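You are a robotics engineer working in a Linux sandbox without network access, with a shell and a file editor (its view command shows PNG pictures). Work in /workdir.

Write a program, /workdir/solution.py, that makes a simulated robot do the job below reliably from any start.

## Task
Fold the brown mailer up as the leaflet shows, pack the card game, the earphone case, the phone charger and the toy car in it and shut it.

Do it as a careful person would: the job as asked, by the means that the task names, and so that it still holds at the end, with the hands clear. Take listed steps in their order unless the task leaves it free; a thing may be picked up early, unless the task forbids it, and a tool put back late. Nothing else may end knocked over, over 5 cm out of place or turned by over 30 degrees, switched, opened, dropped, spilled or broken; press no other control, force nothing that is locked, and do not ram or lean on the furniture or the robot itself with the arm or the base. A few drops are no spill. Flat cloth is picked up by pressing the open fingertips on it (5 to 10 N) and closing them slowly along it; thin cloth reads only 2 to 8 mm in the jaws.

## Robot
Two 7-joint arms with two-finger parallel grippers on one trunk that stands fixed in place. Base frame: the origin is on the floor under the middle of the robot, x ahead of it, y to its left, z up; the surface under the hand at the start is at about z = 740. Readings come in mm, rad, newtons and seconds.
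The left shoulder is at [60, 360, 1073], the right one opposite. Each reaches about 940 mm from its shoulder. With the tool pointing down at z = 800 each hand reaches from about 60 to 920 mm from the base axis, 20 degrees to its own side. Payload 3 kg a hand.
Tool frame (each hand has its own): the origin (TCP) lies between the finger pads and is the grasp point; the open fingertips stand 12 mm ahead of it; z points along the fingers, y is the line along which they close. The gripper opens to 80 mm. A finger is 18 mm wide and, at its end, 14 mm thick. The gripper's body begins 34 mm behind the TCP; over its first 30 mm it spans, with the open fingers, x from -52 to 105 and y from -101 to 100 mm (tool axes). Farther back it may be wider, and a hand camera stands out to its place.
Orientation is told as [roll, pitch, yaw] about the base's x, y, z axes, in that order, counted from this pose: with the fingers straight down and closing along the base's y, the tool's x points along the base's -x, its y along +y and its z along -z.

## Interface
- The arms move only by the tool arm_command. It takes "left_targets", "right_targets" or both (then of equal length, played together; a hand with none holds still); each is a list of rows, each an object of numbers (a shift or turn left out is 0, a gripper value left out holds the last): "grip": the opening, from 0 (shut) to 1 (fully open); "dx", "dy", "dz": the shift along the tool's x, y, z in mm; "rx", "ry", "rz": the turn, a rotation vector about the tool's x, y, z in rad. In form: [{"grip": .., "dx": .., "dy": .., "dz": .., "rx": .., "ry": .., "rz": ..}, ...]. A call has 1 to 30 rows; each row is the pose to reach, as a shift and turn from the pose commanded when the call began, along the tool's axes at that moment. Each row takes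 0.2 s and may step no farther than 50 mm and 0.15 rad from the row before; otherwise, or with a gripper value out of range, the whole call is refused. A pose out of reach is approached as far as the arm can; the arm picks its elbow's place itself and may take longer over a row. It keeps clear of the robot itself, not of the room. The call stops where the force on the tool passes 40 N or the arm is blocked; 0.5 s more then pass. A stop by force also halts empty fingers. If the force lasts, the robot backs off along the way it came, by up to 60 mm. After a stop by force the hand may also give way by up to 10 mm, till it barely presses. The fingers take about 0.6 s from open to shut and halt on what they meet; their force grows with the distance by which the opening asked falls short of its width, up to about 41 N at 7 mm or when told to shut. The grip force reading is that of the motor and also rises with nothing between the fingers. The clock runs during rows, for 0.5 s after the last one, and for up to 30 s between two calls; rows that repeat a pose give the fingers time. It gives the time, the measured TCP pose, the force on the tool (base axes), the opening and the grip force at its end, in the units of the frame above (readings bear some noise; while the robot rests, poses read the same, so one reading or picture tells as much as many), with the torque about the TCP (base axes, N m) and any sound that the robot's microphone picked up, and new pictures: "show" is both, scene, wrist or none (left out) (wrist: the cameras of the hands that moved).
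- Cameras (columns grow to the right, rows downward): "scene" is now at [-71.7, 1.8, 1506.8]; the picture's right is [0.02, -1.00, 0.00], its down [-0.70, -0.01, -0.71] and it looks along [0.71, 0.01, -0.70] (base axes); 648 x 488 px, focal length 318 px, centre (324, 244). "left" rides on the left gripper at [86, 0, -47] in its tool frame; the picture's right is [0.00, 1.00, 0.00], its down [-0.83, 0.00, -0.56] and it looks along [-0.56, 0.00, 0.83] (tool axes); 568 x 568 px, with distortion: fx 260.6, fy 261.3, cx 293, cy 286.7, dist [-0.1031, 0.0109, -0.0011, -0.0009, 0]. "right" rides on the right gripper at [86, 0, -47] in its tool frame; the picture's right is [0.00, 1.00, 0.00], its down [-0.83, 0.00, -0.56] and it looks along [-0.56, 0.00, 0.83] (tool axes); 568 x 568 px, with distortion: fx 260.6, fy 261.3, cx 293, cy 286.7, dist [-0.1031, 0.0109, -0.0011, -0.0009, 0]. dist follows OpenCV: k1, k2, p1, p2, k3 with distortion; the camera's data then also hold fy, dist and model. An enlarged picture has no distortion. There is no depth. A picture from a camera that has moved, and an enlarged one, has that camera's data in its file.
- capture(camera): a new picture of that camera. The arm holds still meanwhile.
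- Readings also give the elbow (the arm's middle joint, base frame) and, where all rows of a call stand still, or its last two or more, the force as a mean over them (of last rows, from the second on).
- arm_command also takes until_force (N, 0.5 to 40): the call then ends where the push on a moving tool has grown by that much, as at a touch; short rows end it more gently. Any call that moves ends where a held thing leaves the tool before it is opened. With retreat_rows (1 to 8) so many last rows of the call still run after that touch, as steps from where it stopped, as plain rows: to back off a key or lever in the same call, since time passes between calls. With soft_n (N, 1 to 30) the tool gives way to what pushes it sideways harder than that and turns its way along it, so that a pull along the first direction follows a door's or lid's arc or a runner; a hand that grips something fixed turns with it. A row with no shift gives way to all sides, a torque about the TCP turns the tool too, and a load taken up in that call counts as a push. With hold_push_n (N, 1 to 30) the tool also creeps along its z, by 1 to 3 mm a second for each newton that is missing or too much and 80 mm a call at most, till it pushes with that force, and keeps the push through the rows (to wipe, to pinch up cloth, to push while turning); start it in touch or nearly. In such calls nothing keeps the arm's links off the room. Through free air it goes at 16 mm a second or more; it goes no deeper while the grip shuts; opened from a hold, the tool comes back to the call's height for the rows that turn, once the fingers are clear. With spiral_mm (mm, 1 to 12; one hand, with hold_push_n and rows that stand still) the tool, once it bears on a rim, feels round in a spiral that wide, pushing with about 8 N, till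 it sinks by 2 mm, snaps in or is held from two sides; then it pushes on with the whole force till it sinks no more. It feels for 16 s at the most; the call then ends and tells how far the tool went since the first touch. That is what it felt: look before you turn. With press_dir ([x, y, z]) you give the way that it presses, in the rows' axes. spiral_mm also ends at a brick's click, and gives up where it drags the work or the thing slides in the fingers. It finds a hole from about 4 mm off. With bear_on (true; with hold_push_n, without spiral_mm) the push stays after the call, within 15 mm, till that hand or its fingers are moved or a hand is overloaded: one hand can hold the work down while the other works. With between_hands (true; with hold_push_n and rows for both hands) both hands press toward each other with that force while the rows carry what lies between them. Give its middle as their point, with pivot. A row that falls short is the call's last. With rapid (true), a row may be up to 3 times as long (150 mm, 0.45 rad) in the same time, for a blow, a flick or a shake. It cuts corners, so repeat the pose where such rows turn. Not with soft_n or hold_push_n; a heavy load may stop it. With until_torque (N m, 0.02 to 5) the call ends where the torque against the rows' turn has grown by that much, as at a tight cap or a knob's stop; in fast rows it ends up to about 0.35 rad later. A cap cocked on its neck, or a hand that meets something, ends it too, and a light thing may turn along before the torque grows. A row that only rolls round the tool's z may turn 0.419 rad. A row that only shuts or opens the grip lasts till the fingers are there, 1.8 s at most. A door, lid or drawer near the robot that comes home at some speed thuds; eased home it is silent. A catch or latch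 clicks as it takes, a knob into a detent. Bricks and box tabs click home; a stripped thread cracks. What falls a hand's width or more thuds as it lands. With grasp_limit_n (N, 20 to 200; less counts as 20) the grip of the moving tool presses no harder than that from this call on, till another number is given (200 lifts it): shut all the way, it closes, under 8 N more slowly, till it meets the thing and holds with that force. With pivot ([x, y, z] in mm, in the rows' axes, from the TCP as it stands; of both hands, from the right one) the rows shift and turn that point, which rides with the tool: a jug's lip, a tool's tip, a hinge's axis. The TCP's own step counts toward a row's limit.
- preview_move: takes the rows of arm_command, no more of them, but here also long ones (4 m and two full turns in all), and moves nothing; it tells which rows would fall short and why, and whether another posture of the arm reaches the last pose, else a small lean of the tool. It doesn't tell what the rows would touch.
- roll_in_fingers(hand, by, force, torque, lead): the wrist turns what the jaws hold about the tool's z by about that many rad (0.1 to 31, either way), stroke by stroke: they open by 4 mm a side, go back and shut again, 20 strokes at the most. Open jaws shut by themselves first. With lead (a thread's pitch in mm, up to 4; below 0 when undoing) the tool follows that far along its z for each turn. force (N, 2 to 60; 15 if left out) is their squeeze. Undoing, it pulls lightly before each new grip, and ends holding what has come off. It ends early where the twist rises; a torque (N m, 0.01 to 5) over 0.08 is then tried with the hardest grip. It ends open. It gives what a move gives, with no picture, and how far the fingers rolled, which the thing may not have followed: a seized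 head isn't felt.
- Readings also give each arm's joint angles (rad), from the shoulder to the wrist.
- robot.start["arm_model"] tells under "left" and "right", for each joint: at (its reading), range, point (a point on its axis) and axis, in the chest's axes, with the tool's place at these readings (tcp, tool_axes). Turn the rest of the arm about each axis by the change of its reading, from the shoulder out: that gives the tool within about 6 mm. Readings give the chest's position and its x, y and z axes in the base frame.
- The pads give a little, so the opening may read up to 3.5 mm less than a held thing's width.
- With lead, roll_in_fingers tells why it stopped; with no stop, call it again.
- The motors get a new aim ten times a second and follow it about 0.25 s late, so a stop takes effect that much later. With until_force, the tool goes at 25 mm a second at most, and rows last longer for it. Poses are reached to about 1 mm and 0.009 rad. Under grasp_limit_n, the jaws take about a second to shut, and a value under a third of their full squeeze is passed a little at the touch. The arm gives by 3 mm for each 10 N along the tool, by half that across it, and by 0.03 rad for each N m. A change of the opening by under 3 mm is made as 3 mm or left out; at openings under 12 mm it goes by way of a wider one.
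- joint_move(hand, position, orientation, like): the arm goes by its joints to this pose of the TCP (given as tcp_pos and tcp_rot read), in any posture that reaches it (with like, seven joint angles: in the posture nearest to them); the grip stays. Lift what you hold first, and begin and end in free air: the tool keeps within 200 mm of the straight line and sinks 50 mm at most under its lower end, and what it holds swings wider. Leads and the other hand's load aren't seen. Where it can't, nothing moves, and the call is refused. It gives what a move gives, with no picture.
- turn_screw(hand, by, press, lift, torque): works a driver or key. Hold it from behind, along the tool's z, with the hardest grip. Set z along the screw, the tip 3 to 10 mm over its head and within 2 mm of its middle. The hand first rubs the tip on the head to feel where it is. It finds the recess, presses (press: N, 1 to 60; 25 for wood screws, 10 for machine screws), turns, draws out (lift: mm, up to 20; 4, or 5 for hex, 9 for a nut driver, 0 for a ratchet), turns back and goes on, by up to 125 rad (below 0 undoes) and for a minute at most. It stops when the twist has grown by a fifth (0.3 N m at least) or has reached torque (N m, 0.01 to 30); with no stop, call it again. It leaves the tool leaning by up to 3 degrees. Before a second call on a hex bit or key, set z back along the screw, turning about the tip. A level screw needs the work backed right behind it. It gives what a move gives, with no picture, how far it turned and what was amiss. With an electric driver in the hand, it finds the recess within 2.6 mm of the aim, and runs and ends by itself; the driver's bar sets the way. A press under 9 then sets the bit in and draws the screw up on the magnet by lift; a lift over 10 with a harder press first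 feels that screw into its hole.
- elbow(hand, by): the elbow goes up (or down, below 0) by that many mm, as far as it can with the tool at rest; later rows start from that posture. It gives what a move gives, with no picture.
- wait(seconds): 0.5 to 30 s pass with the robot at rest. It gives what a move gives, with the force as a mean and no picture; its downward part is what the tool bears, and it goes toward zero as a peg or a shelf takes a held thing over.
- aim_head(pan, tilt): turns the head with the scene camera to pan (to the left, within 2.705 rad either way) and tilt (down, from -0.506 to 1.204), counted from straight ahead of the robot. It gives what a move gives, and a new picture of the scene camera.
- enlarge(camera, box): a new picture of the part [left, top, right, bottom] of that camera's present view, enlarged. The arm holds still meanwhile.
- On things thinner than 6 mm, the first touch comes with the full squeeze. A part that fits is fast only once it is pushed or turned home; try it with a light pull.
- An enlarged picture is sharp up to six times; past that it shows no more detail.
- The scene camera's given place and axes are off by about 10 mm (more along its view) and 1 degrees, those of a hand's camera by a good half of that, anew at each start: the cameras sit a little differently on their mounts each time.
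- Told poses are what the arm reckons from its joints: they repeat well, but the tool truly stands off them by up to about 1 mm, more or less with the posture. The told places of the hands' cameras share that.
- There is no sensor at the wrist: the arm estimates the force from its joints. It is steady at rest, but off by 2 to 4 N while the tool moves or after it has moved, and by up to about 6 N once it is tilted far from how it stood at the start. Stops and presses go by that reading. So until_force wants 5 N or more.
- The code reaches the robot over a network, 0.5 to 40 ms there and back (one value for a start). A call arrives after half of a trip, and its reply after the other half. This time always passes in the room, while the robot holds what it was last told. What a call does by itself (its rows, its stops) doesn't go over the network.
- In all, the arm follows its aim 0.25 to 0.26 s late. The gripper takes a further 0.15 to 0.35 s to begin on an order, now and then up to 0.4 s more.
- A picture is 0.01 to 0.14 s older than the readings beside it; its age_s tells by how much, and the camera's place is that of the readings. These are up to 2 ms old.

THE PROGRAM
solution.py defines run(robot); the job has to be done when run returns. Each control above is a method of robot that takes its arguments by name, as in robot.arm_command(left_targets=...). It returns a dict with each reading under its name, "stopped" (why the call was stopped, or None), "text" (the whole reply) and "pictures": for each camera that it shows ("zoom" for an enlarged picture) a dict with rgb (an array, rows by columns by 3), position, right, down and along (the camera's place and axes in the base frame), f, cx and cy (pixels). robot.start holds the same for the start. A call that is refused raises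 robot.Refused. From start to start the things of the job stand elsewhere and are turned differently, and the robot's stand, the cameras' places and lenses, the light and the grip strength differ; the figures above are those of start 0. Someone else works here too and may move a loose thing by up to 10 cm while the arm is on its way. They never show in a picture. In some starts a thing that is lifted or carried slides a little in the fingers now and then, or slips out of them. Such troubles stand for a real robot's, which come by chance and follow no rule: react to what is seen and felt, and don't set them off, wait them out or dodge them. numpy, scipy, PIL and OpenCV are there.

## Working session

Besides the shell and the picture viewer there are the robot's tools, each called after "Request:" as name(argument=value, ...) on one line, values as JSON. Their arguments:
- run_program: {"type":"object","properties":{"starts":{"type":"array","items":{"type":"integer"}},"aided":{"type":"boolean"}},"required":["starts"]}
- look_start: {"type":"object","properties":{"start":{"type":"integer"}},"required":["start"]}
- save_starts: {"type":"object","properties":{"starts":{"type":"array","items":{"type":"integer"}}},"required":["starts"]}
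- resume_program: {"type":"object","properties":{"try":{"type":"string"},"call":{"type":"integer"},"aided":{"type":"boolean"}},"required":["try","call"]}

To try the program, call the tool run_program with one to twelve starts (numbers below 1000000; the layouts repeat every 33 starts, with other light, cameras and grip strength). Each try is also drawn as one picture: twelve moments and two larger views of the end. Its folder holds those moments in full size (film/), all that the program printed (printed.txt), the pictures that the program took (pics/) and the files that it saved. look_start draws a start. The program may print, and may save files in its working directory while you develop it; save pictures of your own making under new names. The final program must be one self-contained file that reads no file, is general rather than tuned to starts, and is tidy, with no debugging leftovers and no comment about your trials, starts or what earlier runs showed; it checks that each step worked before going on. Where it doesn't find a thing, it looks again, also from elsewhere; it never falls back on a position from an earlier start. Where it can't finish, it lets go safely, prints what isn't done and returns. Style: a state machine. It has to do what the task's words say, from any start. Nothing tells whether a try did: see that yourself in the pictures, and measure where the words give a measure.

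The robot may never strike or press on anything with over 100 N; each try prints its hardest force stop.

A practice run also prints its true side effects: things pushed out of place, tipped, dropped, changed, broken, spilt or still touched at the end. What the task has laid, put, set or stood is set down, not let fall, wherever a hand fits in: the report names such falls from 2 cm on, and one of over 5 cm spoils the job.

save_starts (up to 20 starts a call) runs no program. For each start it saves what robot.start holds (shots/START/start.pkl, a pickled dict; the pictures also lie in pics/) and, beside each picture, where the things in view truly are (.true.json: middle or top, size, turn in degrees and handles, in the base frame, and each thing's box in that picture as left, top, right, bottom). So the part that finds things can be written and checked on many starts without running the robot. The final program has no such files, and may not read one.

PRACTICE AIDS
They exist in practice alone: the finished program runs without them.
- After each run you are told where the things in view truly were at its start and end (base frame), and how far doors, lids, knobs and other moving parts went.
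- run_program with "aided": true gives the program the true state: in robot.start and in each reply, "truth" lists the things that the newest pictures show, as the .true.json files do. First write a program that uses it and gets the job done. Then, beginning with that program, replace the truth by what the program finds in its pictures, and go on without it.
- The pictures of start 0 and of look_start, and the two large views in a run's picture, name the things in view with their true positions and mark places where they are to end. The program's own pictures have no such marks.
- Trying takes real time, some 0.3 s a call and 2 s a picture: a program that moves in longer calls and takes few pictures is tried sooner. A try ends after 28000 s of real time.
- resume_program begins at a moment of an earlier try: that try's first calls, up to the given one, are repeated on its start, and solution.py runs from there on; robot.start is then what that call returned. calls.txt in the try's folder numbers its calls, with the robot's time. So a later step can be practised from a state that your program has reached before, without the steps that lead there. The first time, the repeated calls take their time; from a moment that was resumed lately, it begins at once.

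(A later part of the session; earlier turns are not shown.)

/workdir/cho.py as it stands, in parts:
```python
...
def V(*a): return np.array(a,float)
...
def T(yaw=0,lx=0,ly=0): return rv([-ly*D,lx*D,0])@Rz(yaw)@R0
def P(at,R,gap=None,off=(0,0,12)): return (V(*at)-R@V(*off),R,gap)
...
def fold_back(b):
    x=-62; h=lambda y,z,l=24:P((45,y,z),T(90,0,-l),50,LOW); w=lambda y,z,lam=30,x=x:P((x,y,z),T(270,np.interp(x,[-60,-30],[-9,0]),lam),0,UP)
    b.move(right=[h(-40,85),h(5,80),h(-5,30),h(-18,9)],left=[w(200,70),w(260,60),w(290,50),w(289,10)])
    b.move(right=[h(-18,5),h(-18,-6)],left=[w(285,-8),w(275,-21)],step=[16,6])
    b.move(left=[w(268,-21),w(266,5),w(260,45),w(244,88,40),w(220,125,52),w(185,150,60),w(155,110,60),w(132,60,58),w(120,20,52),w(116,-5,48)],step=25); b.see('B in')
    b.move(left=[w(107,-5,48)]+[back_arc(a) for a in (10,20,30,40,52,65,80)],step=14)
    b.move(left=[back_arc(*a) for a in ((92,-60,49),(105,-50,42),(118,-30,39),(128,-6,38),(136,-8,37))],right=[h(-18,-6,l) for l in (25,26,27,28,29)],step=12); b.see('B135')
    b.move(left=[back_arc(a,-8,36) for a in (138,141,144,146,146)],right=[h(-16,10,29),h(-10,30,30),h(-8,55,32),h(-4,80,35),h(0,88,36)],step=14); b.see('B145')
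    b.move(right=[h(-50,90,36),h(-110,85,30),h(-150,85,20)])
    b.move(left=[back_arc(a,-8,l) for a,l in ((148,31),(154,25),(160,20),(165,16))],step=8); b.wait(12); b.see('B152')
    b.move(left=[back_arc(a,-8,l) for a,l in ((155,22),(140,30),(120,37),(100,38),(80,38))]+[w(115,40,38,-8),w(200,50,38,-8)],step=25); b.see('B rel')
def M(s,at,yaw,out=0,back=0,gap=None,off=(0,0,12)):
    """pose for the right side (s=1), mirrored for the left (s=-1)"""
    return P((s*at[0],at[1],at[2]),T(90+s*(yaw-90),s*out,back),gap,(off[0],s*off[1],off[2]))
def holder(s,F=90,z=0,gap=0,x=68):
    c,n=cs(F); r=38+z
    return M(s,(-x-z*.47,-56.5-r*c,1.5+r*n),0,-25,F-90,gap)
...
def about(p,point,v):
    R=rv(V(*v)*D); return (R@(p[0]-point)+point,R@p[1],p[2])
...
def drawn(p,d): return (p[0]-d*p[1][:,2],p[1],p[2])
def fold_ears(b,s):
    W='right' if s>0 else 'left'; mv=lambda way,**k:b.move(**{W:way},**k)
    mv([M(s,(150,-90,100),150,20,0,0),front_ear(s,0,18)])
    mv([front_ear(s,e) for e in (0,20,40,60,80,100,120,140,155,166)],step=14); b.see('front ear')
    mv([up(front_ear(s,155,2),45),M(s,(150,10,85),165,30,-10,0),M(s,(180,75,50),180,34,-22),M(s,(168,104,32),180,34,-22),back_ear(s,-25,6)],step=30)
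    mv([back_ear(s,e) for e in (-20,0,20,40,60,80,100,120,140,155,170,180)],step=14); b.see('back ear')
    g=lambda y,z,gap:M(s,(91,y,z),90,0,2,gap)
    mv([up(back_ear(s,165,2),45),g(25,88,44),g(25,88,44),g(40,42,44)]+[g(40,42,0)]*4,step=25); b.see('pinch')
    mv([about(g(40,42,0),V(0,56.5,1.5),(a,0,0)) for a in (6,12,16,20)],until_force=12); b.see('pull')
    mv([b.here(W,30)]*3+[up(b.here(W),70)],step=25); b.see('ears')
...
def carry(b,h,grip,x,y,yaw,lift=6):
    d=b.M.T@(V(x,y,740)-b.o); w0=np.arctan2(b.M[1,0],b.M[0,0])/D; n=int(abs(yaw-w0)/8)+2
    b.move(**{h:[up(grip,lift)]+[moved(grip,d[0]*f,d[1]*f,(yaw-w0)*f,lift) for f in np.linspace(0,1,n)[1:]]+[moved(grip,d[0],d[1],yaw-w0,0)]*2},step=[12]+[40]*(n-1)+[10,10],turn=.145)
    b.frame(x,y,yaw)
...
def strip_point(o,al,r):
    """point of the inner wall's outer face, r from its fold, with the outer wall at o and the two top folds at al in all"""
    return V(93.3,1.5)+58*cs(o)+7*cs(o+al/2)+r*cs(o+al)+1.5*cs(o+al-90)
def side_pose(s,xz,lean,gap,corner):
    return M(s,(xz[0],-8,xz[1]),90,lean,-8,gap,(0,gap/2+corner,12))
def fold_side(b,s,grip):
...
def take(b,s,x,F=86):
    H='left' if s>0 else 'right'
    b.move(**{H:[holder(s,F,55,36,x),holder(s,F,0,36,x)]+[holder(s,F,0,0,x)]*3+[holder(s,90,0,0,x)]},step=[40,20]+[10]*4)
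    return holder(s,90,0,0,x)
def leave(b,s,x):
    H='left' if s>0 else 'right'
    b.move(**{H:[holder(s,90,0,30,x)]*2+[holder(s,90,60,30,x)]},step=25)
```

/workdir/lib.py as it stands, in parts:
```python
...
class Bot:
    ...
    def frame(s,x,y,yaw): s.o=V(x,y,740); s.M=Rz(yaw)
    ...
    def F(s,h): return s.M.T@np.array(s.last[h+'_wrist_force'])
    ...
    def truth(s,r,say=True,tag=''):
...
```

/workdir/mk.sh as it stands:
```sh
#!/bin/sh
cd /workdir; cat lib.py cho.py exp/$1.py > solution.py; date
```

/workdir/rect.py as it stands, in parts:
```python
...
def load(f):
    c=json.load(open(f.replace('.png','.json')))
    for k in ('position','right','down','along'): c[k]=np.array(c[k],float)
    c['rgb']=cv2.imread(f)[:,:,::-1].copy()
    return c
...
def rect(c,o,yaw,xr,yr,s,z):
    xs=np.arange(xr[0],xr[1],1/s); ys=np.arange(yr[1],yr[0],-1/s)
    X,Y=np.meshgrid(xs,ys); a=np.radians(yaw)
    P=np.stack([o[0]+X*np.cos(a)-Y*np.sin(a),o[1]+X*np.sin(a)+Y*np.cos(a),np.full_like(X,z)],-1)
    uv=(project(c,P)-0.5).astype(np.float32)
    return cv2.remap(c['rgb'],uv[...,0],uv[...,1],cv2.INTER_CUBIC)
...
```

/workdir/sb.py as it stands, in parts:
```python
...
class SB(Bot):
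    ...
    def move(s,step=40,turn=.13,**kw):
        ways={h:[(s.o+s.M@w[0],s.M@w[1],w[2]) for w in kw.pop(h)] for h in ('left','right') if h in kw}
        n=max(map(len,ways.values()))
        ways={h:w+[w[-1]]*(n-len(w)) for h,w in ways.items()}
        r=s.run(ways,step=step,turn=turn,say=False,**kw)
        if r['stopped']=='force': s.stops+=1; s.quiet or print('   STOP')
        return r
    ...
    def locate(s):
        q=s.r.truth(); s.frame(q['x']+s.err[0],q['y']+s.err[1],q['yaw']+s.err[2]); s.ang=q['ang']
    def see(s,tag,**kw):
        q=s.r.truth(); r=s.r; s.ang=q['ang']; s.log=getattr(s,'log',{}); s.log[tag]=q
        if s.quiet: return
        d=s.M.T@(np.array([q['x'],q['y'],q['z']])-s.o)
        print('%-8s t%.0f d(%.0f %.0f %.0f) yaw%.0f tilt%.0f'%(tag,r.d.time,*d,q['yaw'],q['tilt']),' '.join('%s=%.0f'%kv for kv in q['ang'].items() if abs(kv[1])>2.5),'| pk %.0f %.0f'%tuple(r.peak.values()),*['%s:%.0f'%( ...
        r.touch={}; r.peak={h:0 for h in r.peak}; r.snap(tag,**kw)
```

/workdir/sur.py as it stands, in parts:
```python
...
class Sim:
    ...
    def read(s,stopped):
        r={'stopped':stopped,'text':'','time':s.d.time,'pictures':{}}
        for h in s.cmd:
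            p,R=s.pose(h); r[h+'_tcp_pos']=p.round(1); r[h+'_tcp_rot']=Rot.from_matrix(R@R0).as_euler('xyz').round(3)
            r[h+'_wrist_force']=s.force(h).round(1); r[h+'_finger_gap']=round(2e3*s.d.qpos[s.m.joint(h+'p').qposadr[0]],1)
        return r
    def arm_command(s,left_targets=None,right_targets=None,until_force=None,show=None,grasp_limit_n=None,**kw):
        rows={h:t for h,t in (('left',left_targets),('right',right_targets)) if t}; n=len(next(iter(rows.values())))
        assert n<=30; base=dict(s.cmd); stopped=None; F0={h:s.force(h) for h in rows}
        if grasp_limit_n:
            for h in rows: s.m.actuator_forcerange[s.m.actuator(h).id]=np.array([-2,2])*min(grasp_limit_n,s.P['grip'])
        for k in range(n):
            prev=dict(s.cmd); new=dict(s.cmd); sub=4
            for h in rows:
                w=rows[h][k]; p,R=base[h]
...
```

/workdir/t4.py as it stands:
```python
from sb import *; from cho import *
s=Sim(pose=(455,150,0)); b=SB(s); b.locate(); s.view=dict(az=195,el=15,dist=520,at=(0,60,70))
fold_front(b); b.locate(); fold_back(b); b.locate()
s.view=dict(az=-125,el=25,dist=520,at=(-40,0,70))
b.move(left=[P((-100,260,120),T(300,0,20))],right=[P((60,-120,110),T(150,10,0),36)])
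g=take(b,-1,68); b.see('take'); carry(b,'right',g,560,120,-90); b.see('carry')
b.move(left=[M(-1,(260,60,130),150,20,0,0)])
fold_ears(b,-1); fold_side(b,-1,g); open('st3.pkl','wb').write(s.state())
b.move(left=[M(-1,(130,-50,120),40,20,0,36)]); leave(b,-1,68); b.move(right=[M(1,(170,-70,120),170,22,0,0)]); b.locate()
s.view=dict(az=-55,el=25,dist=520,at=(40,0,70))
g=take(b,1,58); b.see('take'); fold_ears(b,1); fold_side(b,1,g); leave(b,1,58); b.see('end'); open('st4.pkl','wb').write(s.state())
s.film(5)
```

View /workdir/pics/m.png

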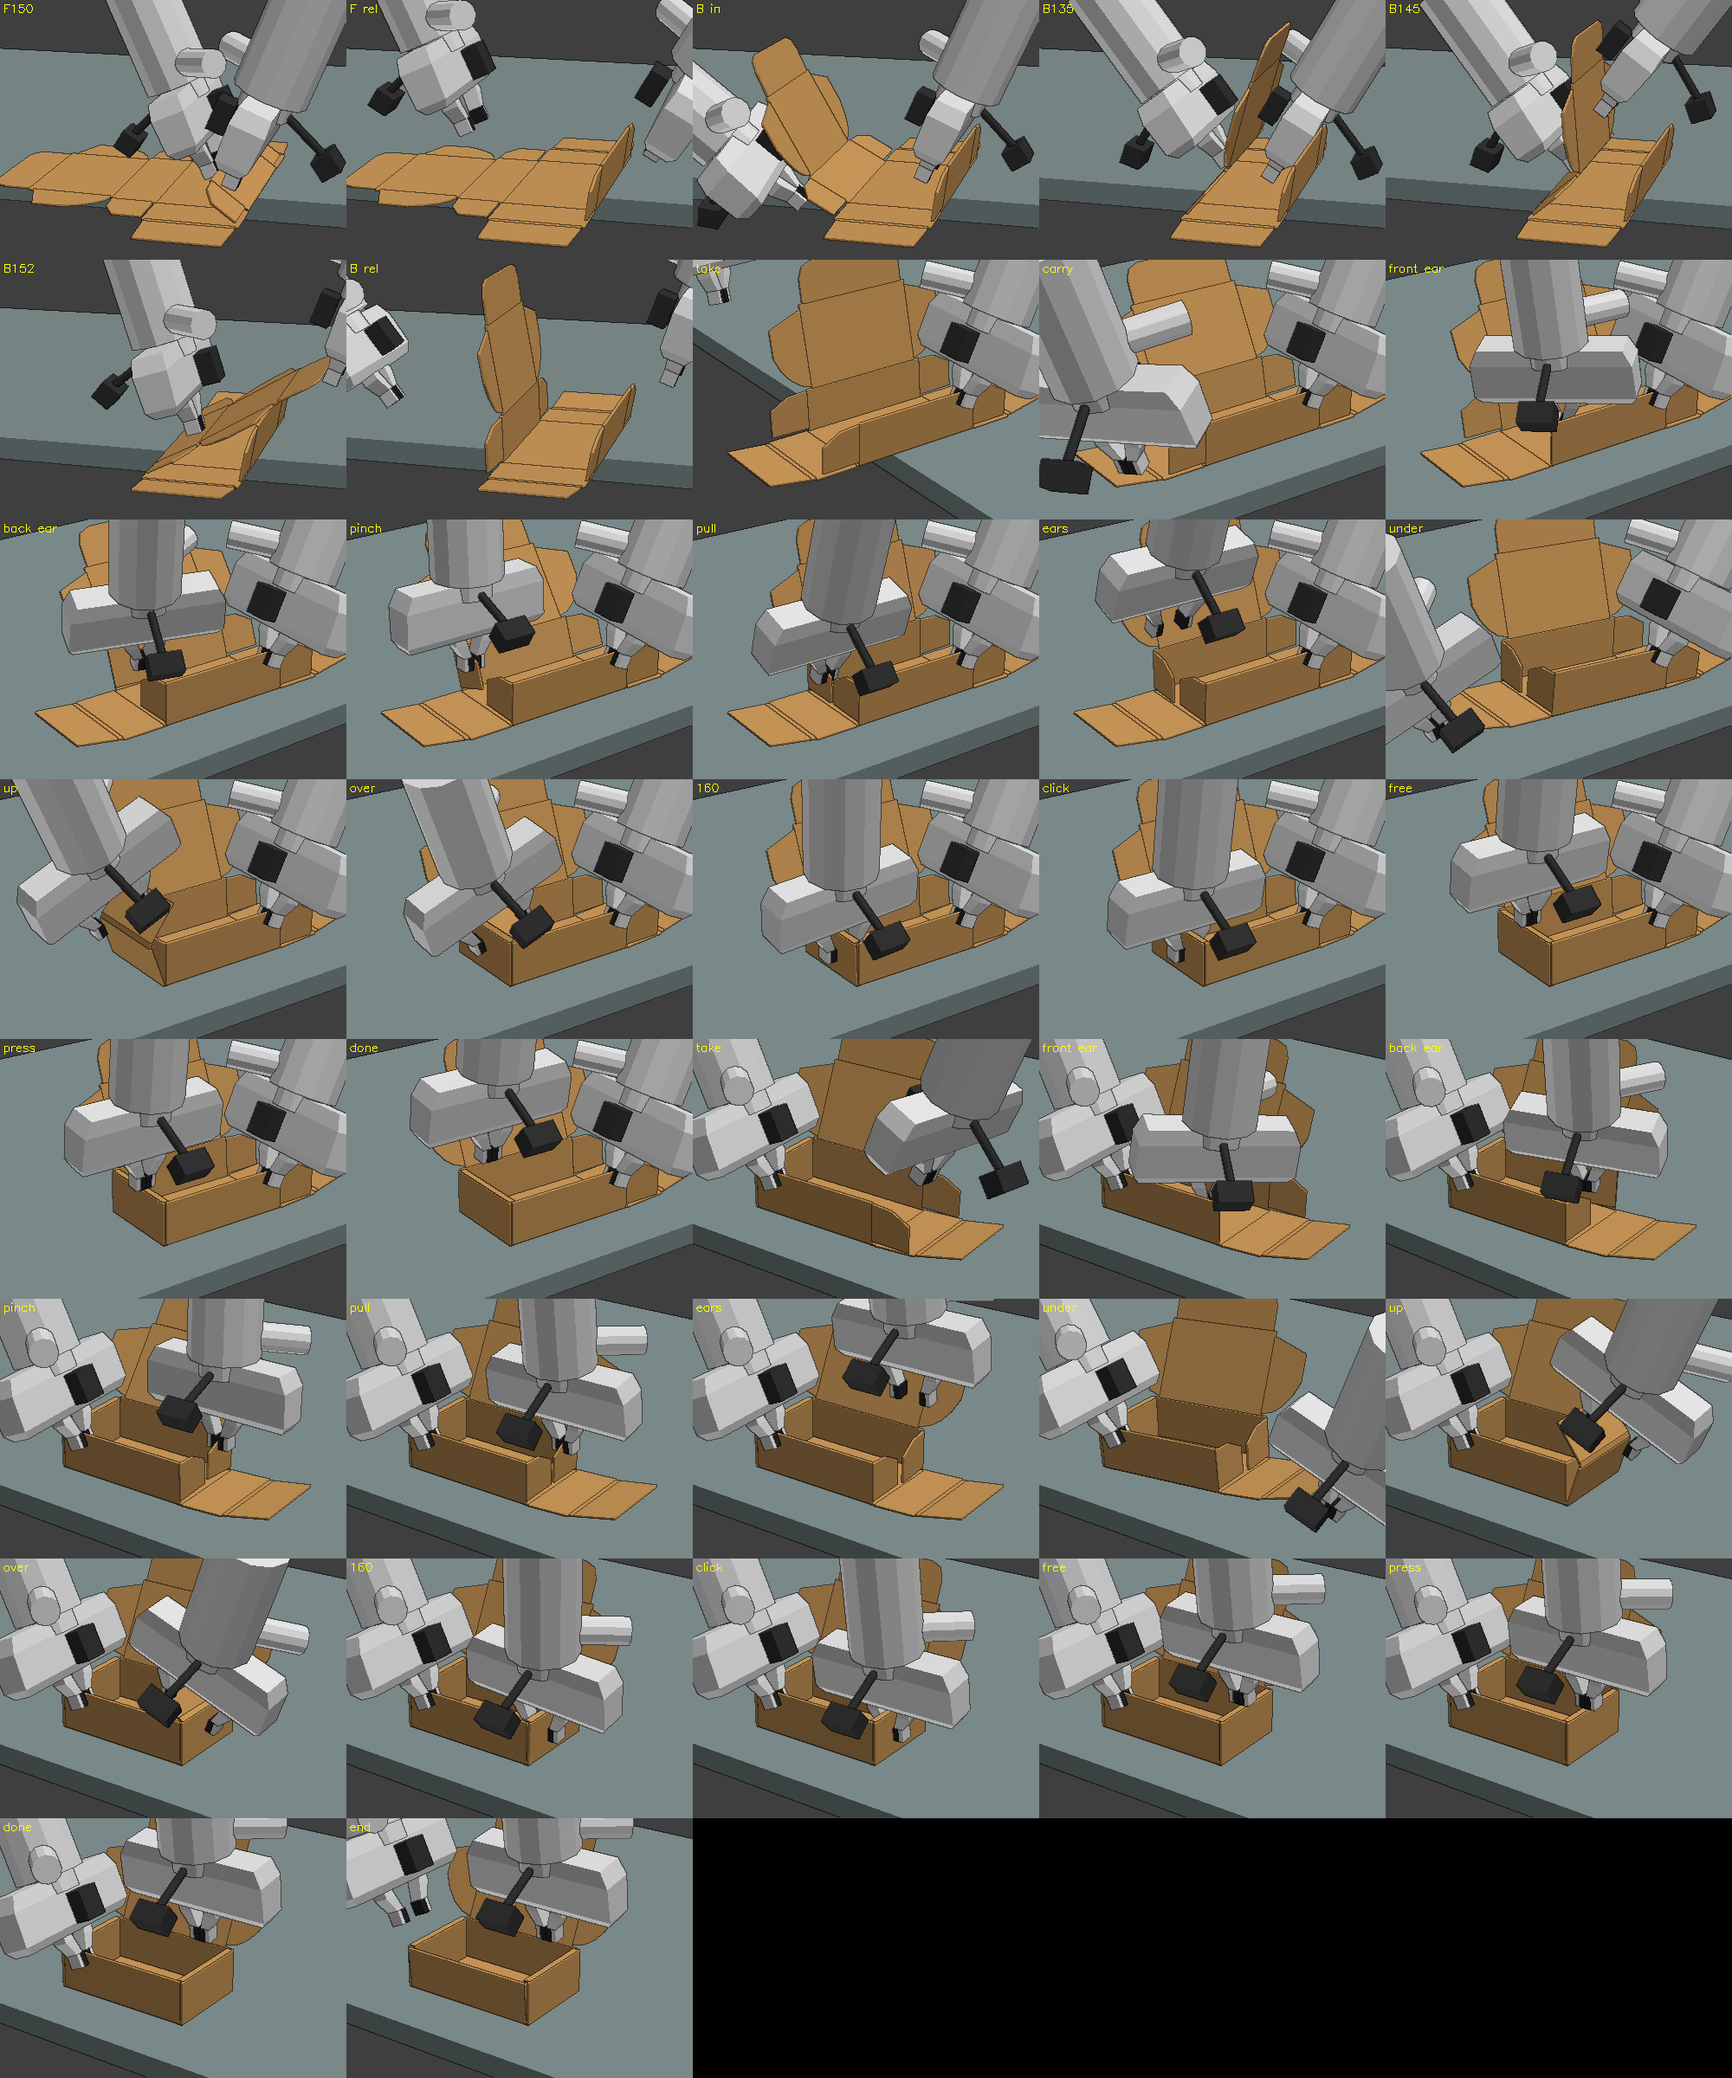

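```bash
cd /workdir && python - <<'E'
s=open('cho.py').read()
s=s.replace("b.move(right=[h(-50,90,36),h(-110,85,30),h(-150,85,20)])","b.move(right=[h(-50,80,36),h(-120,70,36),h(-200,80,25)])")
s=s.replace("g=lambda y,z,gap:M(s,(91,y,z),90,0,2,gap)","g=lambda y,z,gap:M(s,(91,y,z),90,0,-5,gap)")
s=s.replace("def fold_ears(b,s):","def fold_ears(b,s,pull=20):").replace("g(40,42,44)]+[g(40,42,0)]*4","g(36,40,44)]+[g(36,40,0)]*4").replace("about(g(40,42,0),V(0,56.5,1.5),(a,0,0)) for a in (6,12,16,20)]","about(g(36,40,0),V(0,56.5,1.5),(a*pull,0,0)) for a in (.3,.6,.8,1)]")
open('cho.py','w').write(s)
E
cat > exp/e20.py <<'E'
def main(b,robot):
    b.frame(454,151,0); b.joints=1
    fold_back(b); b.locate()
    b.move(left=[P((-100,260,110),T(300,0,20))],right=[P((60,-130,100),T(150,10,0),36)])
    g=take(b,-1,68); b.see('take'); carry(b,'right',g,560,120,-90); b.see('carry')
    b.move(left=[M(-1,(260,60,120),150,20,0,0)]); b.locate()
    fold_ears(b,-1); fold_side(b,-1,g)
    b.move(left=[M(-1,(130,-50,120),40,20,0,36)]); leave(b,-1,68); b.move(right=[M(1,(170,-70,120),170,22,0,0)]); b.see('swap'); b.locate()
    g=take(b,1,58); b.see('take'); fold_ears(b,1,8); fold_side(b,1,g); leave(b,1,58)
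    b.move(left=[M(-1,(170,-70,120),170,22,0,36)],right=[M(1,(170,-70,120),170,22,0,36)]); b.see('end')
E
./mk.sh e20
```

```text
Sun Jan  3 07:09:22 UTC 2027
```

Request:
resume_program(try="029_start3", call=22, aided=true)

```text
start 3: the program ran to its end; ended at 130 s after 61 calls; force stops 1, the hardest at 50 N; side effects: parcel left inner is still touched; picture: runs/030_start3/film.png
truly, at the start (base frame, mm): brown mailer middle [608.0, 56.0, 741.0], turned 3.0 degrees; card game middle [704.0, -373.0, 753.0], turned -151.0 degrees; brown mailer inside top [608.0, 60.0, 743.0], turned 3.0 degrees; earphone case middle [769.0, -326.0, 755.0], turned -60.0 degrees; phone charger middle [717.0, -245.0, 755.0], turned -66.0 degrees; toy car middle [646.0, -288.0, 754.0], turned -50.0 degrees; brown mailer back wall middle [603.0, 142.0, 741.0], turned to -0.0 degrees (shut 90.0, open 0.0); brown mailer lid middle [598.0, 225.0, 741.0], turned to -0.0 degrees (shut 90.0, open 0.0); brown mailer left back ear middle [488.0, 133.0, 741.0], turned to 0.0 degrees (shut 90.0, open 0.0); brown mailer right back ear middle [718.0, 147.0, 741.0], turned to 0.0 degrees (shut 90.0, open 0.0); brown mailer left outer wall middle [486.0, 49.0, 741.0], turned to -0.0 degrees (shut 90.0, open 0.0); brown mailer right outer wall middle [730.0, 64.0, 741.0], turned to -0.0 degrees (shut 90.0, open 0.0); brown mailer front wall middle [613.0, -29.0, 741.0], turned to 0.0 degrees (shut 90.0, open 0.0); brown mailer left lid wing middle [495.0, 220.0, 741.0], turned to 0.0 degrees (shut 90.0, open 0.0); brown mailer right lid wing middle [701.0, 233.0, 741.0], turned to 0.0 degrees (shut 90.0, open 0.0); brown mailer left wall top middle [453.0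, 47.0, 741.0], turned to -0.0 degrees (shut 90.0, open 0.0)
truly, at the end (base frame, mm): brown mailer middle [561.0, 124.0, 742.0], turned -90.0 degrees; card game middle [704.0, -373.0, 753.0], turned -151.0 degrees; brown mailer inside top [565.0, 124.0, 743.0], turned -90.0 degrees; earphone case middle [769.0, -326.0, 755.0], turned -60.0 degrees; phone charger middle [717.0, -245.0, 755.0], turned -66.0 degrees; toy car middle [646.0, -288.0, 754.0], turned -50.0 degrees; brown mailer left front ear middle [527.0, 209.0, 770.0], turned to 99.5 degrees (shut 90.0, open 0.0); brown mailer left inner wall middle [560.0, 211.0, 799.0], turned to 52.4 degrees (shut 90.0, open 0.0); brown mailer front wall middle [502.0, 123.0, 770.0], turned to 86.9 degrees (shut 90.0, open 0.0); brown mailer left outer wall middle [560.0, 231.0, 767.0], turned to 62.4 degrees (shut 90.0, open 0.0); brown mailer left back ear middle [593.0, 214.0, 771.0], turned to 90.1 degrees (shut 90.0, open 0.0); brown mailer right front ear middle [503.0, 9.0, 769.0], turned to -0.6 degrees (shut 90.0, open 0.0); brown mailer back wall middle [619.0, 124.0, 771.0], turned to 86.7 degrees (shut 90.0, open 0.0); brown mailer right inner wall middle [561.0, -63.0, 743.0], turned to -0.0 degrees (shut 90.0, open 0.0); brown mailer left lid wing middle [639.0, 227.0, 852.0], turned to 3.7 degrees (shut 90.0, open 0.0); brown mailer right wall top middle [561.0, -31.0, 742.0], turned to 1.1 degrees (shut 90.0, open 0.0)
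truly, parts that move: brown mailer back wall turns from 90 (shut) to 0 (open) degrees: -0 at the start, -0 to 156.2 on the way, 86.7 at the end; brown mailer lid turns from 90 (shut) to 0 (open) degrees: -0 at the start, -48.5 to 32.8 on the way, -18.3 at the end; brown mailer left back ear turns from 90 (shut) to 0 (open) degrees: 0 at the start, -58.7 to 172 on the way, 90.1 at the end; brown mailer right back ear turns from 90 (shut) to 0 (open) degrees: 0 at the start, -58.7 to 0 on the way, -26.9 at the end; brown mailer left outer wall turns from 90 (shut) to 0 (open) degrees: -0 at the start, -1.9 to 90.4 on the way, 62.4 at the end; brown mailer right outer wall turns from 90 (shut) to 0 (open) degrees: -0 at the start, -0 to 2.7 on the way, 0.7 at the end; brown mailer front wall turns from 90 (shut) to 0 (open) degrees: 0 at the start, 0 to 140.7 on the way, 86.9 at the end; brown mailer left lid wing turns from 90 (shut) to 0 (open) degrees: 0 at the start, -2.8 to 3.7 on the way, 3.7 at the end
1. -0.  5.] g24 r[ 69. -56.  40.] F[ 1. -1. -0.] g3
     l q[ 0.6  0.5 -0.2  2.4  0.7  0.2 -0.2] el[ 250.  243. 1311.] r q[-0.   0.8  0.7  2.2 -0.3  0.1 -0.8] el[ 327. -318. 1257.]
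  TRUTH  ([561.0, 119.0, 742.0], -90.0, 0) Lo=90 Lt=99 Li=59 Ro=1 Rt=1 F=90 B=88 LFe=90 RFe=-1 LBe=90
click t=114 l[-86.  -6.  24.] F[ 3. -2.  4.] g21 r[ 67. -56.  40.] F[-4.  0. -1.] g3
     l q[ 0.7  0.5 -0.3  2.4  0.6  0.2 -0.2] el[ 246.  234. 1310.] r q[-0.   0.8  0.7  2.2 -0.3  0.1 -0.8] el[ 327. -316. 1256.]
  TRUTH  ([561.0, 121.0, 742.0], -91.0, 0) Lo=89 Lt=96 Li=64 Ro=1 Rt=1 F=90 B=88 LFe=89 RFe=-1 LBe=89
free t=116 l[-90.  -3.  69.] F[-0. -0.  0.] g0 r[ 69. -56.  40.] F[-0. -0.  0.] g3
     l q[ 0.9  0.4 -0.5  2.4  0.5  0.3 -0. ] el[ 215.  240. 1334.] r q[-0.   0.8  0.7  2.2 -0.3  0.1 -0.8] el[ 326. -316. 1257.]
  TRUTH  ([561.0, 119.0, 742.0], -90.0, 0) Lo=51 Lt=72 Li=42 Ro=1 Rt=1 F=90 LFe=88 RFe=-1 LBe=88 Lw=4
press t=118 l[-89.  -3.  62.] F[-0. -7. 22.] g0 r[ 68. -56.  40.] F[ 0. -0.  0.] g3
     l q[ 0.8  0.4 -0.4  2.4  0.5  0.3 -0.1] el[ 221.  239. 1330.] r q[-0.   0.8  0.7  2.2 -0.3  0.1 -0.8] el[ 326. -316. 1257.]
  TRUTH  ([561.0, 120.0, 741.0], -90.0, 0) Lo=51 Lt=67 Li=52 Ro=1 Rt=1 F=90 LFe=88 RFe=-1 LBe=91 Lw=4
done t=119 l[-90.  -3. 102.] F[-2.  0. -1.] g0 r[ 68. -56.  40.] F[ 0. -0. -0.] g3
     l q[ 1.   0.3 -0.6  2.4  0.4  0.3  0. ] el[ 193.  250. 1350.] r q[-0.   0.8  0.7  2.2 -0.3  0.1 -0.8] el[ 326. -317. 1257.]
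  TRUTH  ([561.0, 120.0, 742.0], -90.0, 0) Lo=50 Lt=53 Li=32 Ro=1 Rt=1 F=90 LFe=88 RFe=-1 LBe=88 Lw=4
swap t=124 l[-129.  -49.  121.] F[0. 2. 1.] g36 r[171. -70. 120.] F[-0. -1.  2.] g0
     l q[ 0.8  0.2 -0.6  2.5  0.8  0.6  0.4] el[ 174.  310. 1375.] r q[-0.5  0.5  1.   2.4 -0.2  0.3 -0.8] el[ 255. -390. 1333.]
  TRUTH  ([561.0, 120.0, 741.0], -90.0, 0) Lo=50 Lt=53 Li=32 Ro=1 Rt=1 Ri=0 LFe=88 RFe=-1 LBe=88 Lw=4
  TRUTH locate ([561.0, 120.0, 741.0], -90.0, 0) Lo=50 Lt=53 Li=32 Ro=1 Rt=1 Ri=0 LFe=88 RFe=-1 LBe=88 Lw=4
   TXT ['stops so far: 1, the hardest at 50 N', 'stopped in row 24 (left hand): the force on the tool passed its limit at 50 N (the readings are from after the stop); the commanded pose is now the measured one']
STOP t=130 l[-60. -56.  63.] F[-1.  2.  7.] g0 r[172. -71. 120.] F[ 1.  0. -1.] g0
     l q[ 0.6  0.3 -0.3  2.4  1.3  0.5 -2.4] el[ 213.  272. 1348.] r q[-0.5  0.5  1.   2.4 -0.2  0.3 -0.8] el[ 255. -390. 1333.]
  TRUTH  ([561.0, 124.0, 742.0], -90.0, 0) Lo=62 Lt=64 Li=52 Ri=-0 F=87 B=87 LFe=100 RFe=-1 LBe=90 Lw=4
halted
```

```bash
cd /workdir; grep -v "^     l q" runs/030_start3/printed.txt | cut -c1-190| head -52; cat runs/030_start3/calls.txt | tr '\n' ';' | sed 's/arm_command/a/g;s/enlarge/e/g'
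```

```text
B in t=42 l[-61. 121. -11.] F[-1.  2.  1.] g0 r[ 47. -10.   7.] F[-3. -4. 17.] g50
  TRUTH  ([455.0, 151.0, 741.0], 0.0, 0) Ro=0 Rt=-0 Ri=0 F=82 B=28 lid=33 RFe=-1 LBe=0 RBe=0 Lw=0
B135 t=46 l[-8. 33. 33.] F[-5.  9.  7.] g0 r[ 50. -12.   7.] F[ 4. -6. 17.] g50
  TRUTH  ([458.0, 149.0, 741.0], 0.0, 0) Ro=0 Rt=-0 F=82 B=129 lid=-23 RFe=-1 LBe=0 RBe=0 Lw=1 Rw=0
B145 t=49 l[-6. 27. 30.] F[ 1.  5. 14.] g0 r[46.  5. 94.] F[-1. -2.  1.] g50
  TRUTH  ([462.0, 146.0, 741.0], 3.0, 0) Lo=-0 F=82 B=135 lid=-48 tuck=-0 RFe=-1 LBe=-1 RBe=-1 Lw=1 Rw=0
B152 t=64 l[-5. 18. 18.] F[ 2. -1. 11.] g0 r[  44. -193.   84.] F[-1.  1.  0.] g50
  TRUTH  ([462.0, 144.0, 741.0], 2.0, 0) Lo=-0 F=82 B=156 lid=-19 tuck=-0 LFe=-1 LBe=-59 RBe=-59 Lw=1 Rw=0
B rel t=67 l[ -8. 206.  45.] F[ 0. -0.  2.] g0 r[  44. -193.   84.] F[-2. -1. -1.] g50
  TRUTH  ([460.0, 141.0, 742.0], 2.0, 0) F=82 B=91 lid=-18 tuck=-0 LFe=-1 RFe=-1 LBe=-31 RBe=-31 Lw=1 Rw=0
  TRUTH locate ([460.0, 141.0, 742.0], 2.0, 0) F=82 B=91 lid=-18 tuck=-0 LFe=-1 RFe=-1 LBe=-31 RBe=-31 Lw=1 Rw=0
take t=74 l[-100.  259.  110.] F[1. 1. 1.] g0 r[ 69. -57.  40.] F[-1. -1.  2.] g3
  TRUTH  ([461.0, 141.0, 742.0], 2.0, 0) Ro=0 Rt=-0 Ri=0 F=90 B=89 lid=-18 RFe=-1 RBe=-30 Lw=1 Rw=0
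carry t=77 l[-277. -209.  110.] F[0. 1. 1.] g0 r[ 69. -56.  40.] F[ 1. -1.  2.] g3
  TRUTH  ([560.0, 120.0, 742.0], -90.0, 0) Ro=0 Rt=-0 Ri=0 F=90 B=87 lid=-18 LFe=-1 RFe=-1 RBe=-30 Rw=0
  TRUTH locate ([560.0, 120.0, 742.0], -90.0, 0) Li=-0 Ro=0 Rt=-0 Ri=0 F=90 B=86 RFe=-1 RBe=-30 Lw=1 Rw=0
front ear t=86 l[-56. -35.  34.] F[-1.  3. -0.] g0 r[ 69. -57.  40.] F[-0. -2.  3.] g3
  TRUTH  ([559.0, 120.0, 742.0], -90.0, 0) Lo=0 Lt=-0 Ro=0 Rt=-0 F=90 B=86 LFe=172 RFe=-1 LBe=-31 RBe=-30
back ear t=93 l[-52.  51.  35.] F[-2. -0.  1.] g0 r[ 69. -56.  40.] F[ 1.  1. -0.] g3
  TRUTH  ([563.0, 119.0, 743.0], -91.0, 1) Lo=-2 Ro=1 Rt=0 F=90 B=75 lid=-18 LFe=88 RFe=-1 LBe=172 Lw=4
pinch t=98 l[-91.  37.  41.] F[0. 0. 0.] g3 r[ 68. -57.  40.] F[-2.  1. -0.] g3
  TRUTH  ([560.0, 121.0, 743.0], -90.0, 1) Lo=-2 Lt=1 Ro=1 Rt=0 F=90 B=78 LFe=88 RFe=-1 LBe=90 Lw=4
pull t=99 l[-91.  26.  36.] F[1. 1. 8.] g3 r[ 68. -57.  40.] F[-1. -0. -0.] g3
  TRUTH  ([559.0, 121.0, 744.0], -90.0, 2) Lo=1 Lt=1 Li=1 Ro=1 F=92 B=92 LFe=88 RFe=-1 LBe=90 Lw=4
ears t=102 l[-91.  24. 102.] F[-0. -1.  0.] g30 r[ 69. -57.  40.] F[ 1. -0.  1.] g3
  TRUTH  ([560.0, 120.0, 742.0], -90.0, 0) Lo=0 Ro=1 Rt=0 F=90 B=89 lid=-18 LFe=88 RFe=-1 LBe=88 Lw=4
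under t=105 l[-221.   -7.   11.] F[-5.  1.  2.] g0 r[ 74. -56.  44.] F[ 1. -2.  5.] g3
  TRUTH  ([561.0, 117.0, 751.0], -90.0, 5) Lo=2 Lt=1 Li=1 Ro=3 Rt=2 Ri=0 F=90 B=89 RFe=-1 RBe=-27
up t=109 l[-120.   -6.   84.] F[-2.  1.  2.] g55 r[ 69. -56.  40.] F[ 0. -2.  1.] g3
  TRUTH  ([561.0, 119.0, 742.0], -90.0, 0) Lo=90 Lt=10 Li=8 Ro=1 Rt=1 F=90 LFe=90 RFe=-1 LBe=90 Lw=4
over t=111 l[-72.  -6.  49.] F[-3. -0.  3.] g62 r[ 68. -56.  40.] F[ 0. -1.  0.] g3
  TRUTH  ([561.0, 120.0, 742.0], -90.0, 0) Lo=90 Lt=83 Li=11 Ro=1 F=90 B=88 LFe=90 RFe=-1 LBe=90 Lw=4
160 t=112 l[-83.  -7.  23.] F[-1. -0.  5.] g24 r[ 69. -56.  40.] F[ 1. -1. -0.] g3
  TRUTH  ([561.0, 119.0, 742.0], -90.0, 0) Lo=90 Lt=99 Li=59 Ro=1 Rt=1 F=90 B=88 LFe=90 RFe=-1 LBe=90
click t=114 l[-86.  -6.  24.] F[ 3. -2.  4.] g21 r[ 67. -56.  40.] F[-4.  0. -1.] g3
  TRUTH  ([561.0, 121.0, 742.0], -91.0, 0) Lo=89 Lt=96 Li=64 Ro=1 Rt=1 F=90 B=88 LFe=89 RFe=-1 LBe=89
free t=116 l[-90.  -3.  69.] F[-0. -0.  0.] g0 r[ 69. -56.  40.] F[-0. -0.  0.] g3
  TRUTH  ([561.0, 119.0, 742.0], -90.0, 0) Lo=51 Lt=72 Li=42 Ro=1 Rt=1 F=90 LFe=88 RFe=-1 LBe=88 Lw=4
press t=118 l[-89.  -3.  62.] F[-0. -7. 22.] g0 r[ 68. -56.  40.] F[ 0. -0.  0.] g3
  TRUTH  ([561.0, 120.0, 741.0], -90.0, 0) Lo=51 Lt=67 Li=52 Ro=1 Rt=1 F=90 LFe=88 RFe=-1 LBe=91 Lw=4
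done t=119 l[-90.  -3. 102.] F[-2.  0. -1.] g0 r[ 68. -56.  40.] F[ 0. -0. -0.] g3
  TRUTH  ([561.0, 120.0, 742.0], -90.0, 0) Lo=50 Lt=53 Li=32 Ro=1 Rt=1 F=90 LFe=88 RFe=-1 LBe=88 Lw=4
swap t=124 l[-129.  -49.  121.] F[0. 2. 1.] g36 r[171. -70. 120.] F[-0. -1.  2.] g0
  TRUTH  ([561.0, 120.0, 741.0], -90.0, 0) Lo=50 Lt=53 Li=32 Ro=1 Rt=1 Ri=0 LFe=88 RFe=-1 LBe=88 Lw=4
  TRUTH locate ([561.0, 120.0, 741.0], -90.0, 0) Lo=50 Lt=53 Li=32 Ro=1 Rt=1 Ri=0 LFe=88 RFe=-1 LBe=88 Lw=4
   TXT ['stops so far: 1, the hardest at 50 N', 'stopped in row 24 (left hand): the force on the tool passed its limit at 50 N (the readings are from after the stop); the commanded pose is n
STOP t=130 l[-60. -56.  63.] F[-1.  2.  7.] g0 r[172. -71. 120.] F[ 1.  0. -1.] g0
  TRUTH  ([561.0, 124.0, 742.0], -90.0, 0) Lo=62 Lt=64 Li=52 Ri=-0 F=87 B=87 LFe=100 RFe=-1 LBe=90 Lw=4
halted
1 2.9 s a;2 3.9 s a;3 7.6 s a;4 8.5 s a;5 8.6 s capture;6 8.6 s e;7 9.7 s a;8 10.6 s a;9 11.9 s a;10 12.9 s a;11 12.9 s e;12 16.1 s a;13 17.6 s a;14 19.1 s a;15 22.7 s a;16 29.2 s wait;17 29.2 s capture;18 29.3 s e;19 31.2 s a;20 33.1 s a;21 33.2 s e;22 33.2 s e;23 35.8 s a;24 37.3 s a;25 41.7 s a;26 41.7 s capture;27 41.7 s e;28 43.9 s a;29 46.4 s a;30 46.5 s e;31 48.8 s a;32 48.8 s e;33 50.6 s a;34 51.9 s a;35 64.4 s wait;36 64.5 s e;37 67.4 s a;38 67.4 s e;39 67.5 s e;40 69.8 s a;41 73.8 s a;42 73.8 s e;43 77.4 s a;44 77.4 s e;45 79.3 s a;46 79.4 s e;47 81.3 s a;48 85.5 s a;49 85.5 s e;50 88.8 s a;51 93.4 s a;52 93.4 s e;53 97.6 s a;54 97.6 s e;55 99.0 s a;56 99.0 s e;57 101.7 s a;58 101.7 s e;59 103.6 s a;60 105.0 s a;61 105.0 s e;62 106.3 s a;63 108.8 s a;64 108.8 s e;65 110.6 s a;66 110.6 s e;67 112.0 s a;68 112.0 s e;69 113.5 s a;70 113.6 s e;71 116.0 s a;72 116.1 s e;73 117.6 s a;74 117.6 s e;75 118.8 s a;76 118.8 s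 e;77 121.0 s a;78 122.9 s a;79 124.4 s a;80 124.4 s e;81 124.4 s e;82 129.7 s a;83 129.8 s e;
```

View /workdir/runs/030_start3/film.png

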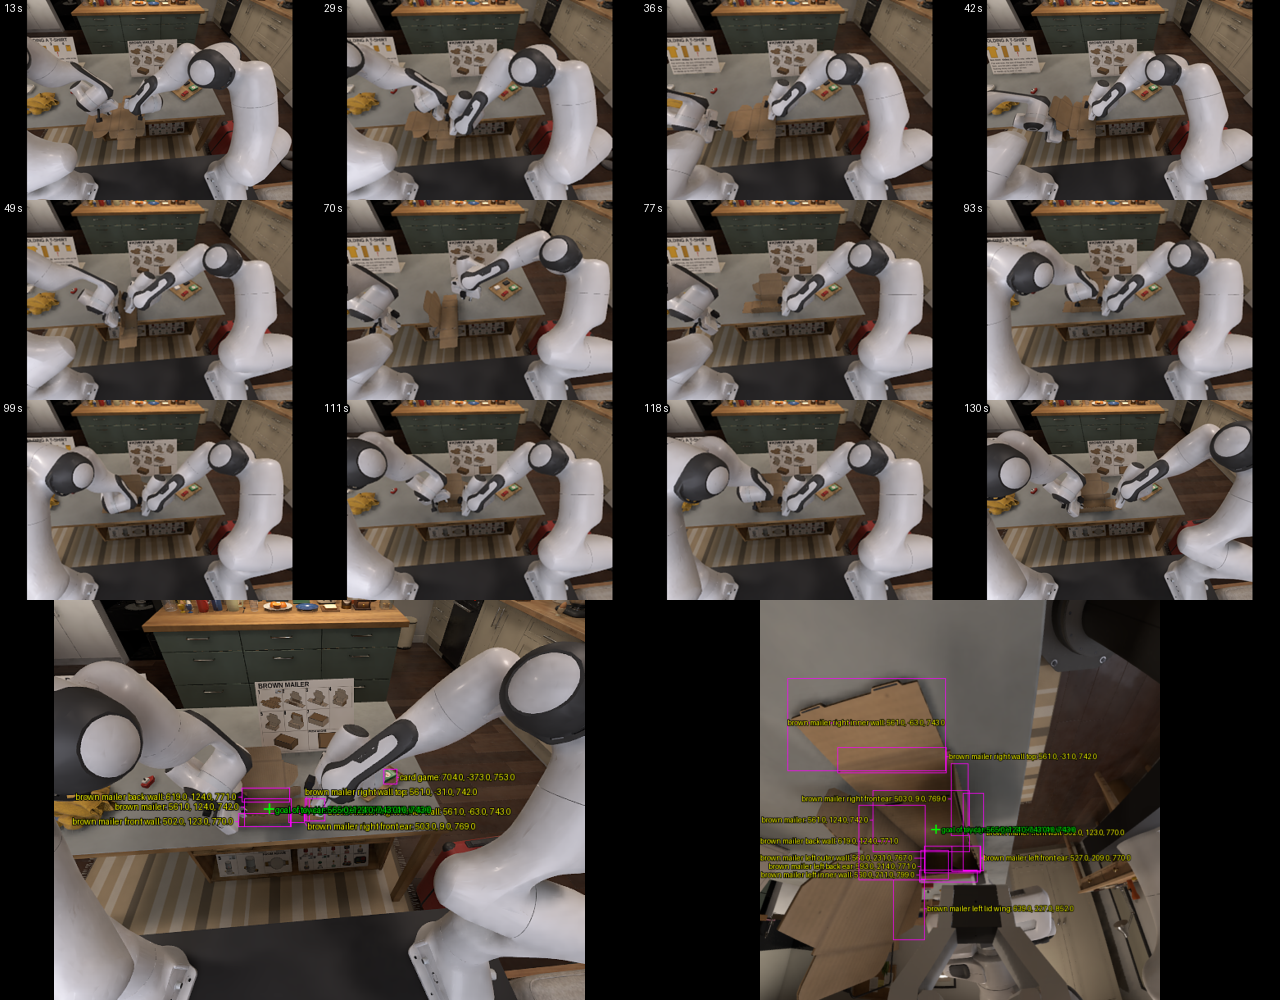

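```bash
cd /workdir
python - <<'E'
from rect import *
c=load('runs/003_start0/pics/003_zoom.png')
ims=[]
for n in (2,3,4,5,6):
    c=load(f'runs/003_start0/pics/00{n}_zoom.png')
    for xr in ((-232,-192),(-105,-65)):
        im=rect(c,(711,263),32,xr,(-60,60),7,742)
        if (im.sum(2)>0).mean()>.8: ims.append(im); print(n,xr,c['position'],c['f'])
cv2.imwrite('pics/m.png',np.hstack(ims)[:,:,::-1])
E
ls runs/030_start3/film runs/030_start3/pics | tail -20
```

```text
2 (-232, -192) [ 638.5  260.4 1208.1] 330.4
2 (-105, -65) [ 638.5  260.4 1208.1] 330.4
3 (-232, -192) [ 638.5  260.4 1208.3] 694.4
3 (-105, -65) [ 638.5  260.4 1208.3] 694.4
5 (-105, -65) [ 638.5  260.4 1208.2] 689.1
081_zoom.json
081_zoom.png
084_zoom.json
084_zoom.png
086_zoom.json
086_zoom.png
088_zoom.json
088_zoom.png
090_zoom.json
090_zoom.png
093_zoom.json
093_zoom.png
095_zoom.json
095_zoom.png
100_zoom.json
100_zoom.png
101_zoom.json
101_zoom.png
103_zoom.json
103_zoom.png
```

View /workdir/pics/m.png

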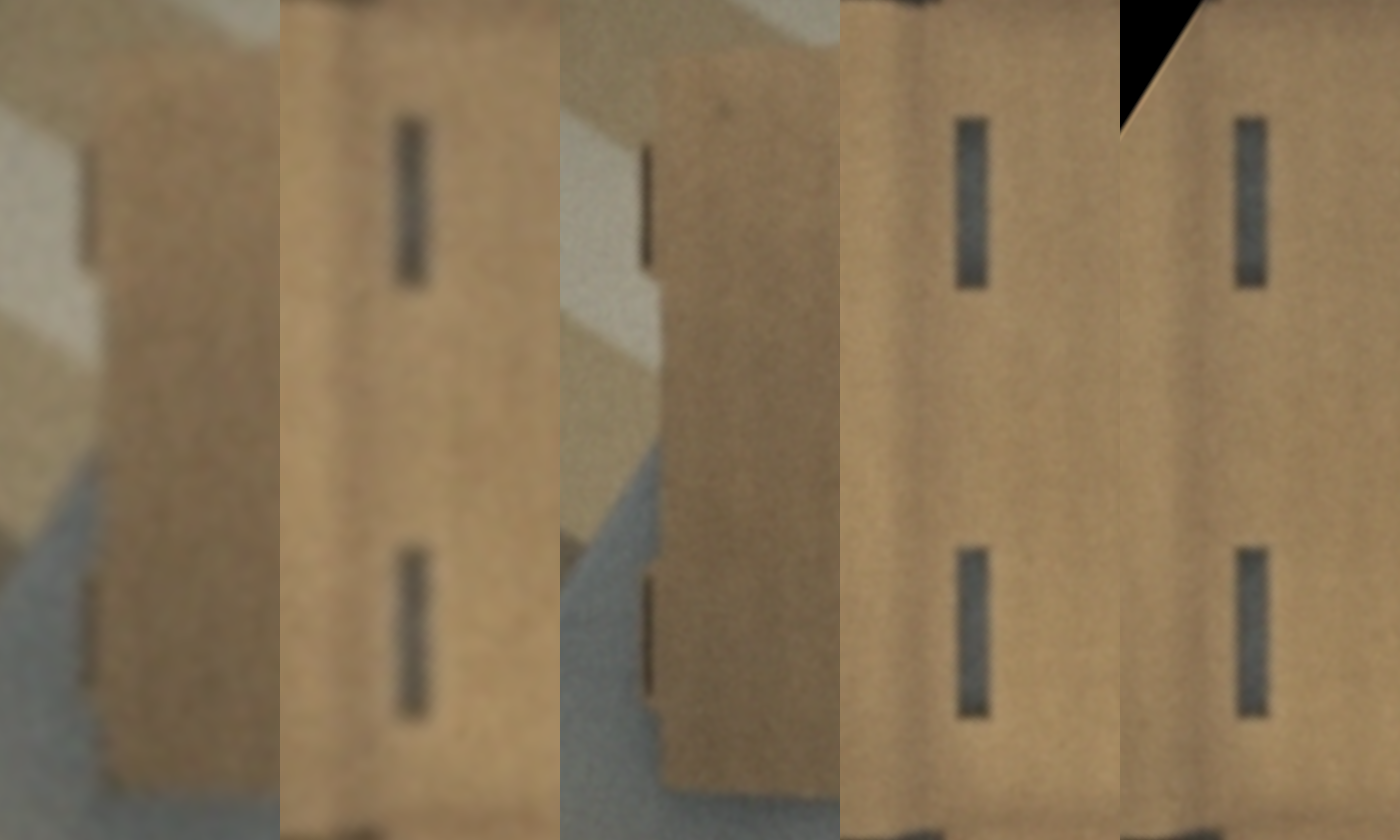

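```bash
cd /workdir && cat >> lib.py <<'E'
def _was(s,**poses):
    for h,p in poses.items(): s.p[h],s.R[h]=s.o+s.M@p[0],s.M@p[1]; s.g[h]=p[2]
Bot.was=_was
E
cat > exp/e21.py <<'E'
def main(b,robot):
    b.frame(560,120,-90); s=-1; mv=lambda way,**k:b.move(left=way,**k)
    b.was(left=side_pose(s,strip_point(90,100,44),22,60,0),right=holder(s,90,0,0,68))
    way=[]
    for al,lean in ((115,14),(130,5),(145,-4),(158,-10)):
        q=strip_point(90,al,42); way.append(side_pose(s,q,lean,(98.5-q[0])/np.cos(lean*D)+1,0))
    mv(way,step=8); b.see('160')
    c=lambda g,lean,z=20,x=95.:M(s,(x-max(g,9)/2,-8,z),90,lean,-8,g)
    mv([c(19,-7,20,97.5),c(14,-4,20,96),c(9,-1),c(4,0),c(4,0),c(4,0)],step=3); b.see('clamp'); print(b.last['text'])
    q=lambda z,g,y=-8,x=89.8:M(s,(x,y,z),90,0,-8,g)
    mv([q(20,26)]*3); b.see('open')
    mv([q(19,26,-20),q(19,26,-20,101)],step=4,until_force=10); b.see('push')
    mv([q(20,26,-12),q(76,26,-16),q(76,0,-4),q(68,0,-4)]); b.see('free')
    mv([q(58,0,-4),q(52,0,-4)],step=4); b.see('press')
    mv([q(70,0,-4),q(100,0,-4)],step=[10,30]); b.see('done')
    b.truth(robot.enlarge(camera='right',box=[0,0,568,568]))
E
./mk.sh e21
```

```text
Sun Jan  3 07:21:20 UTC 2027
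```

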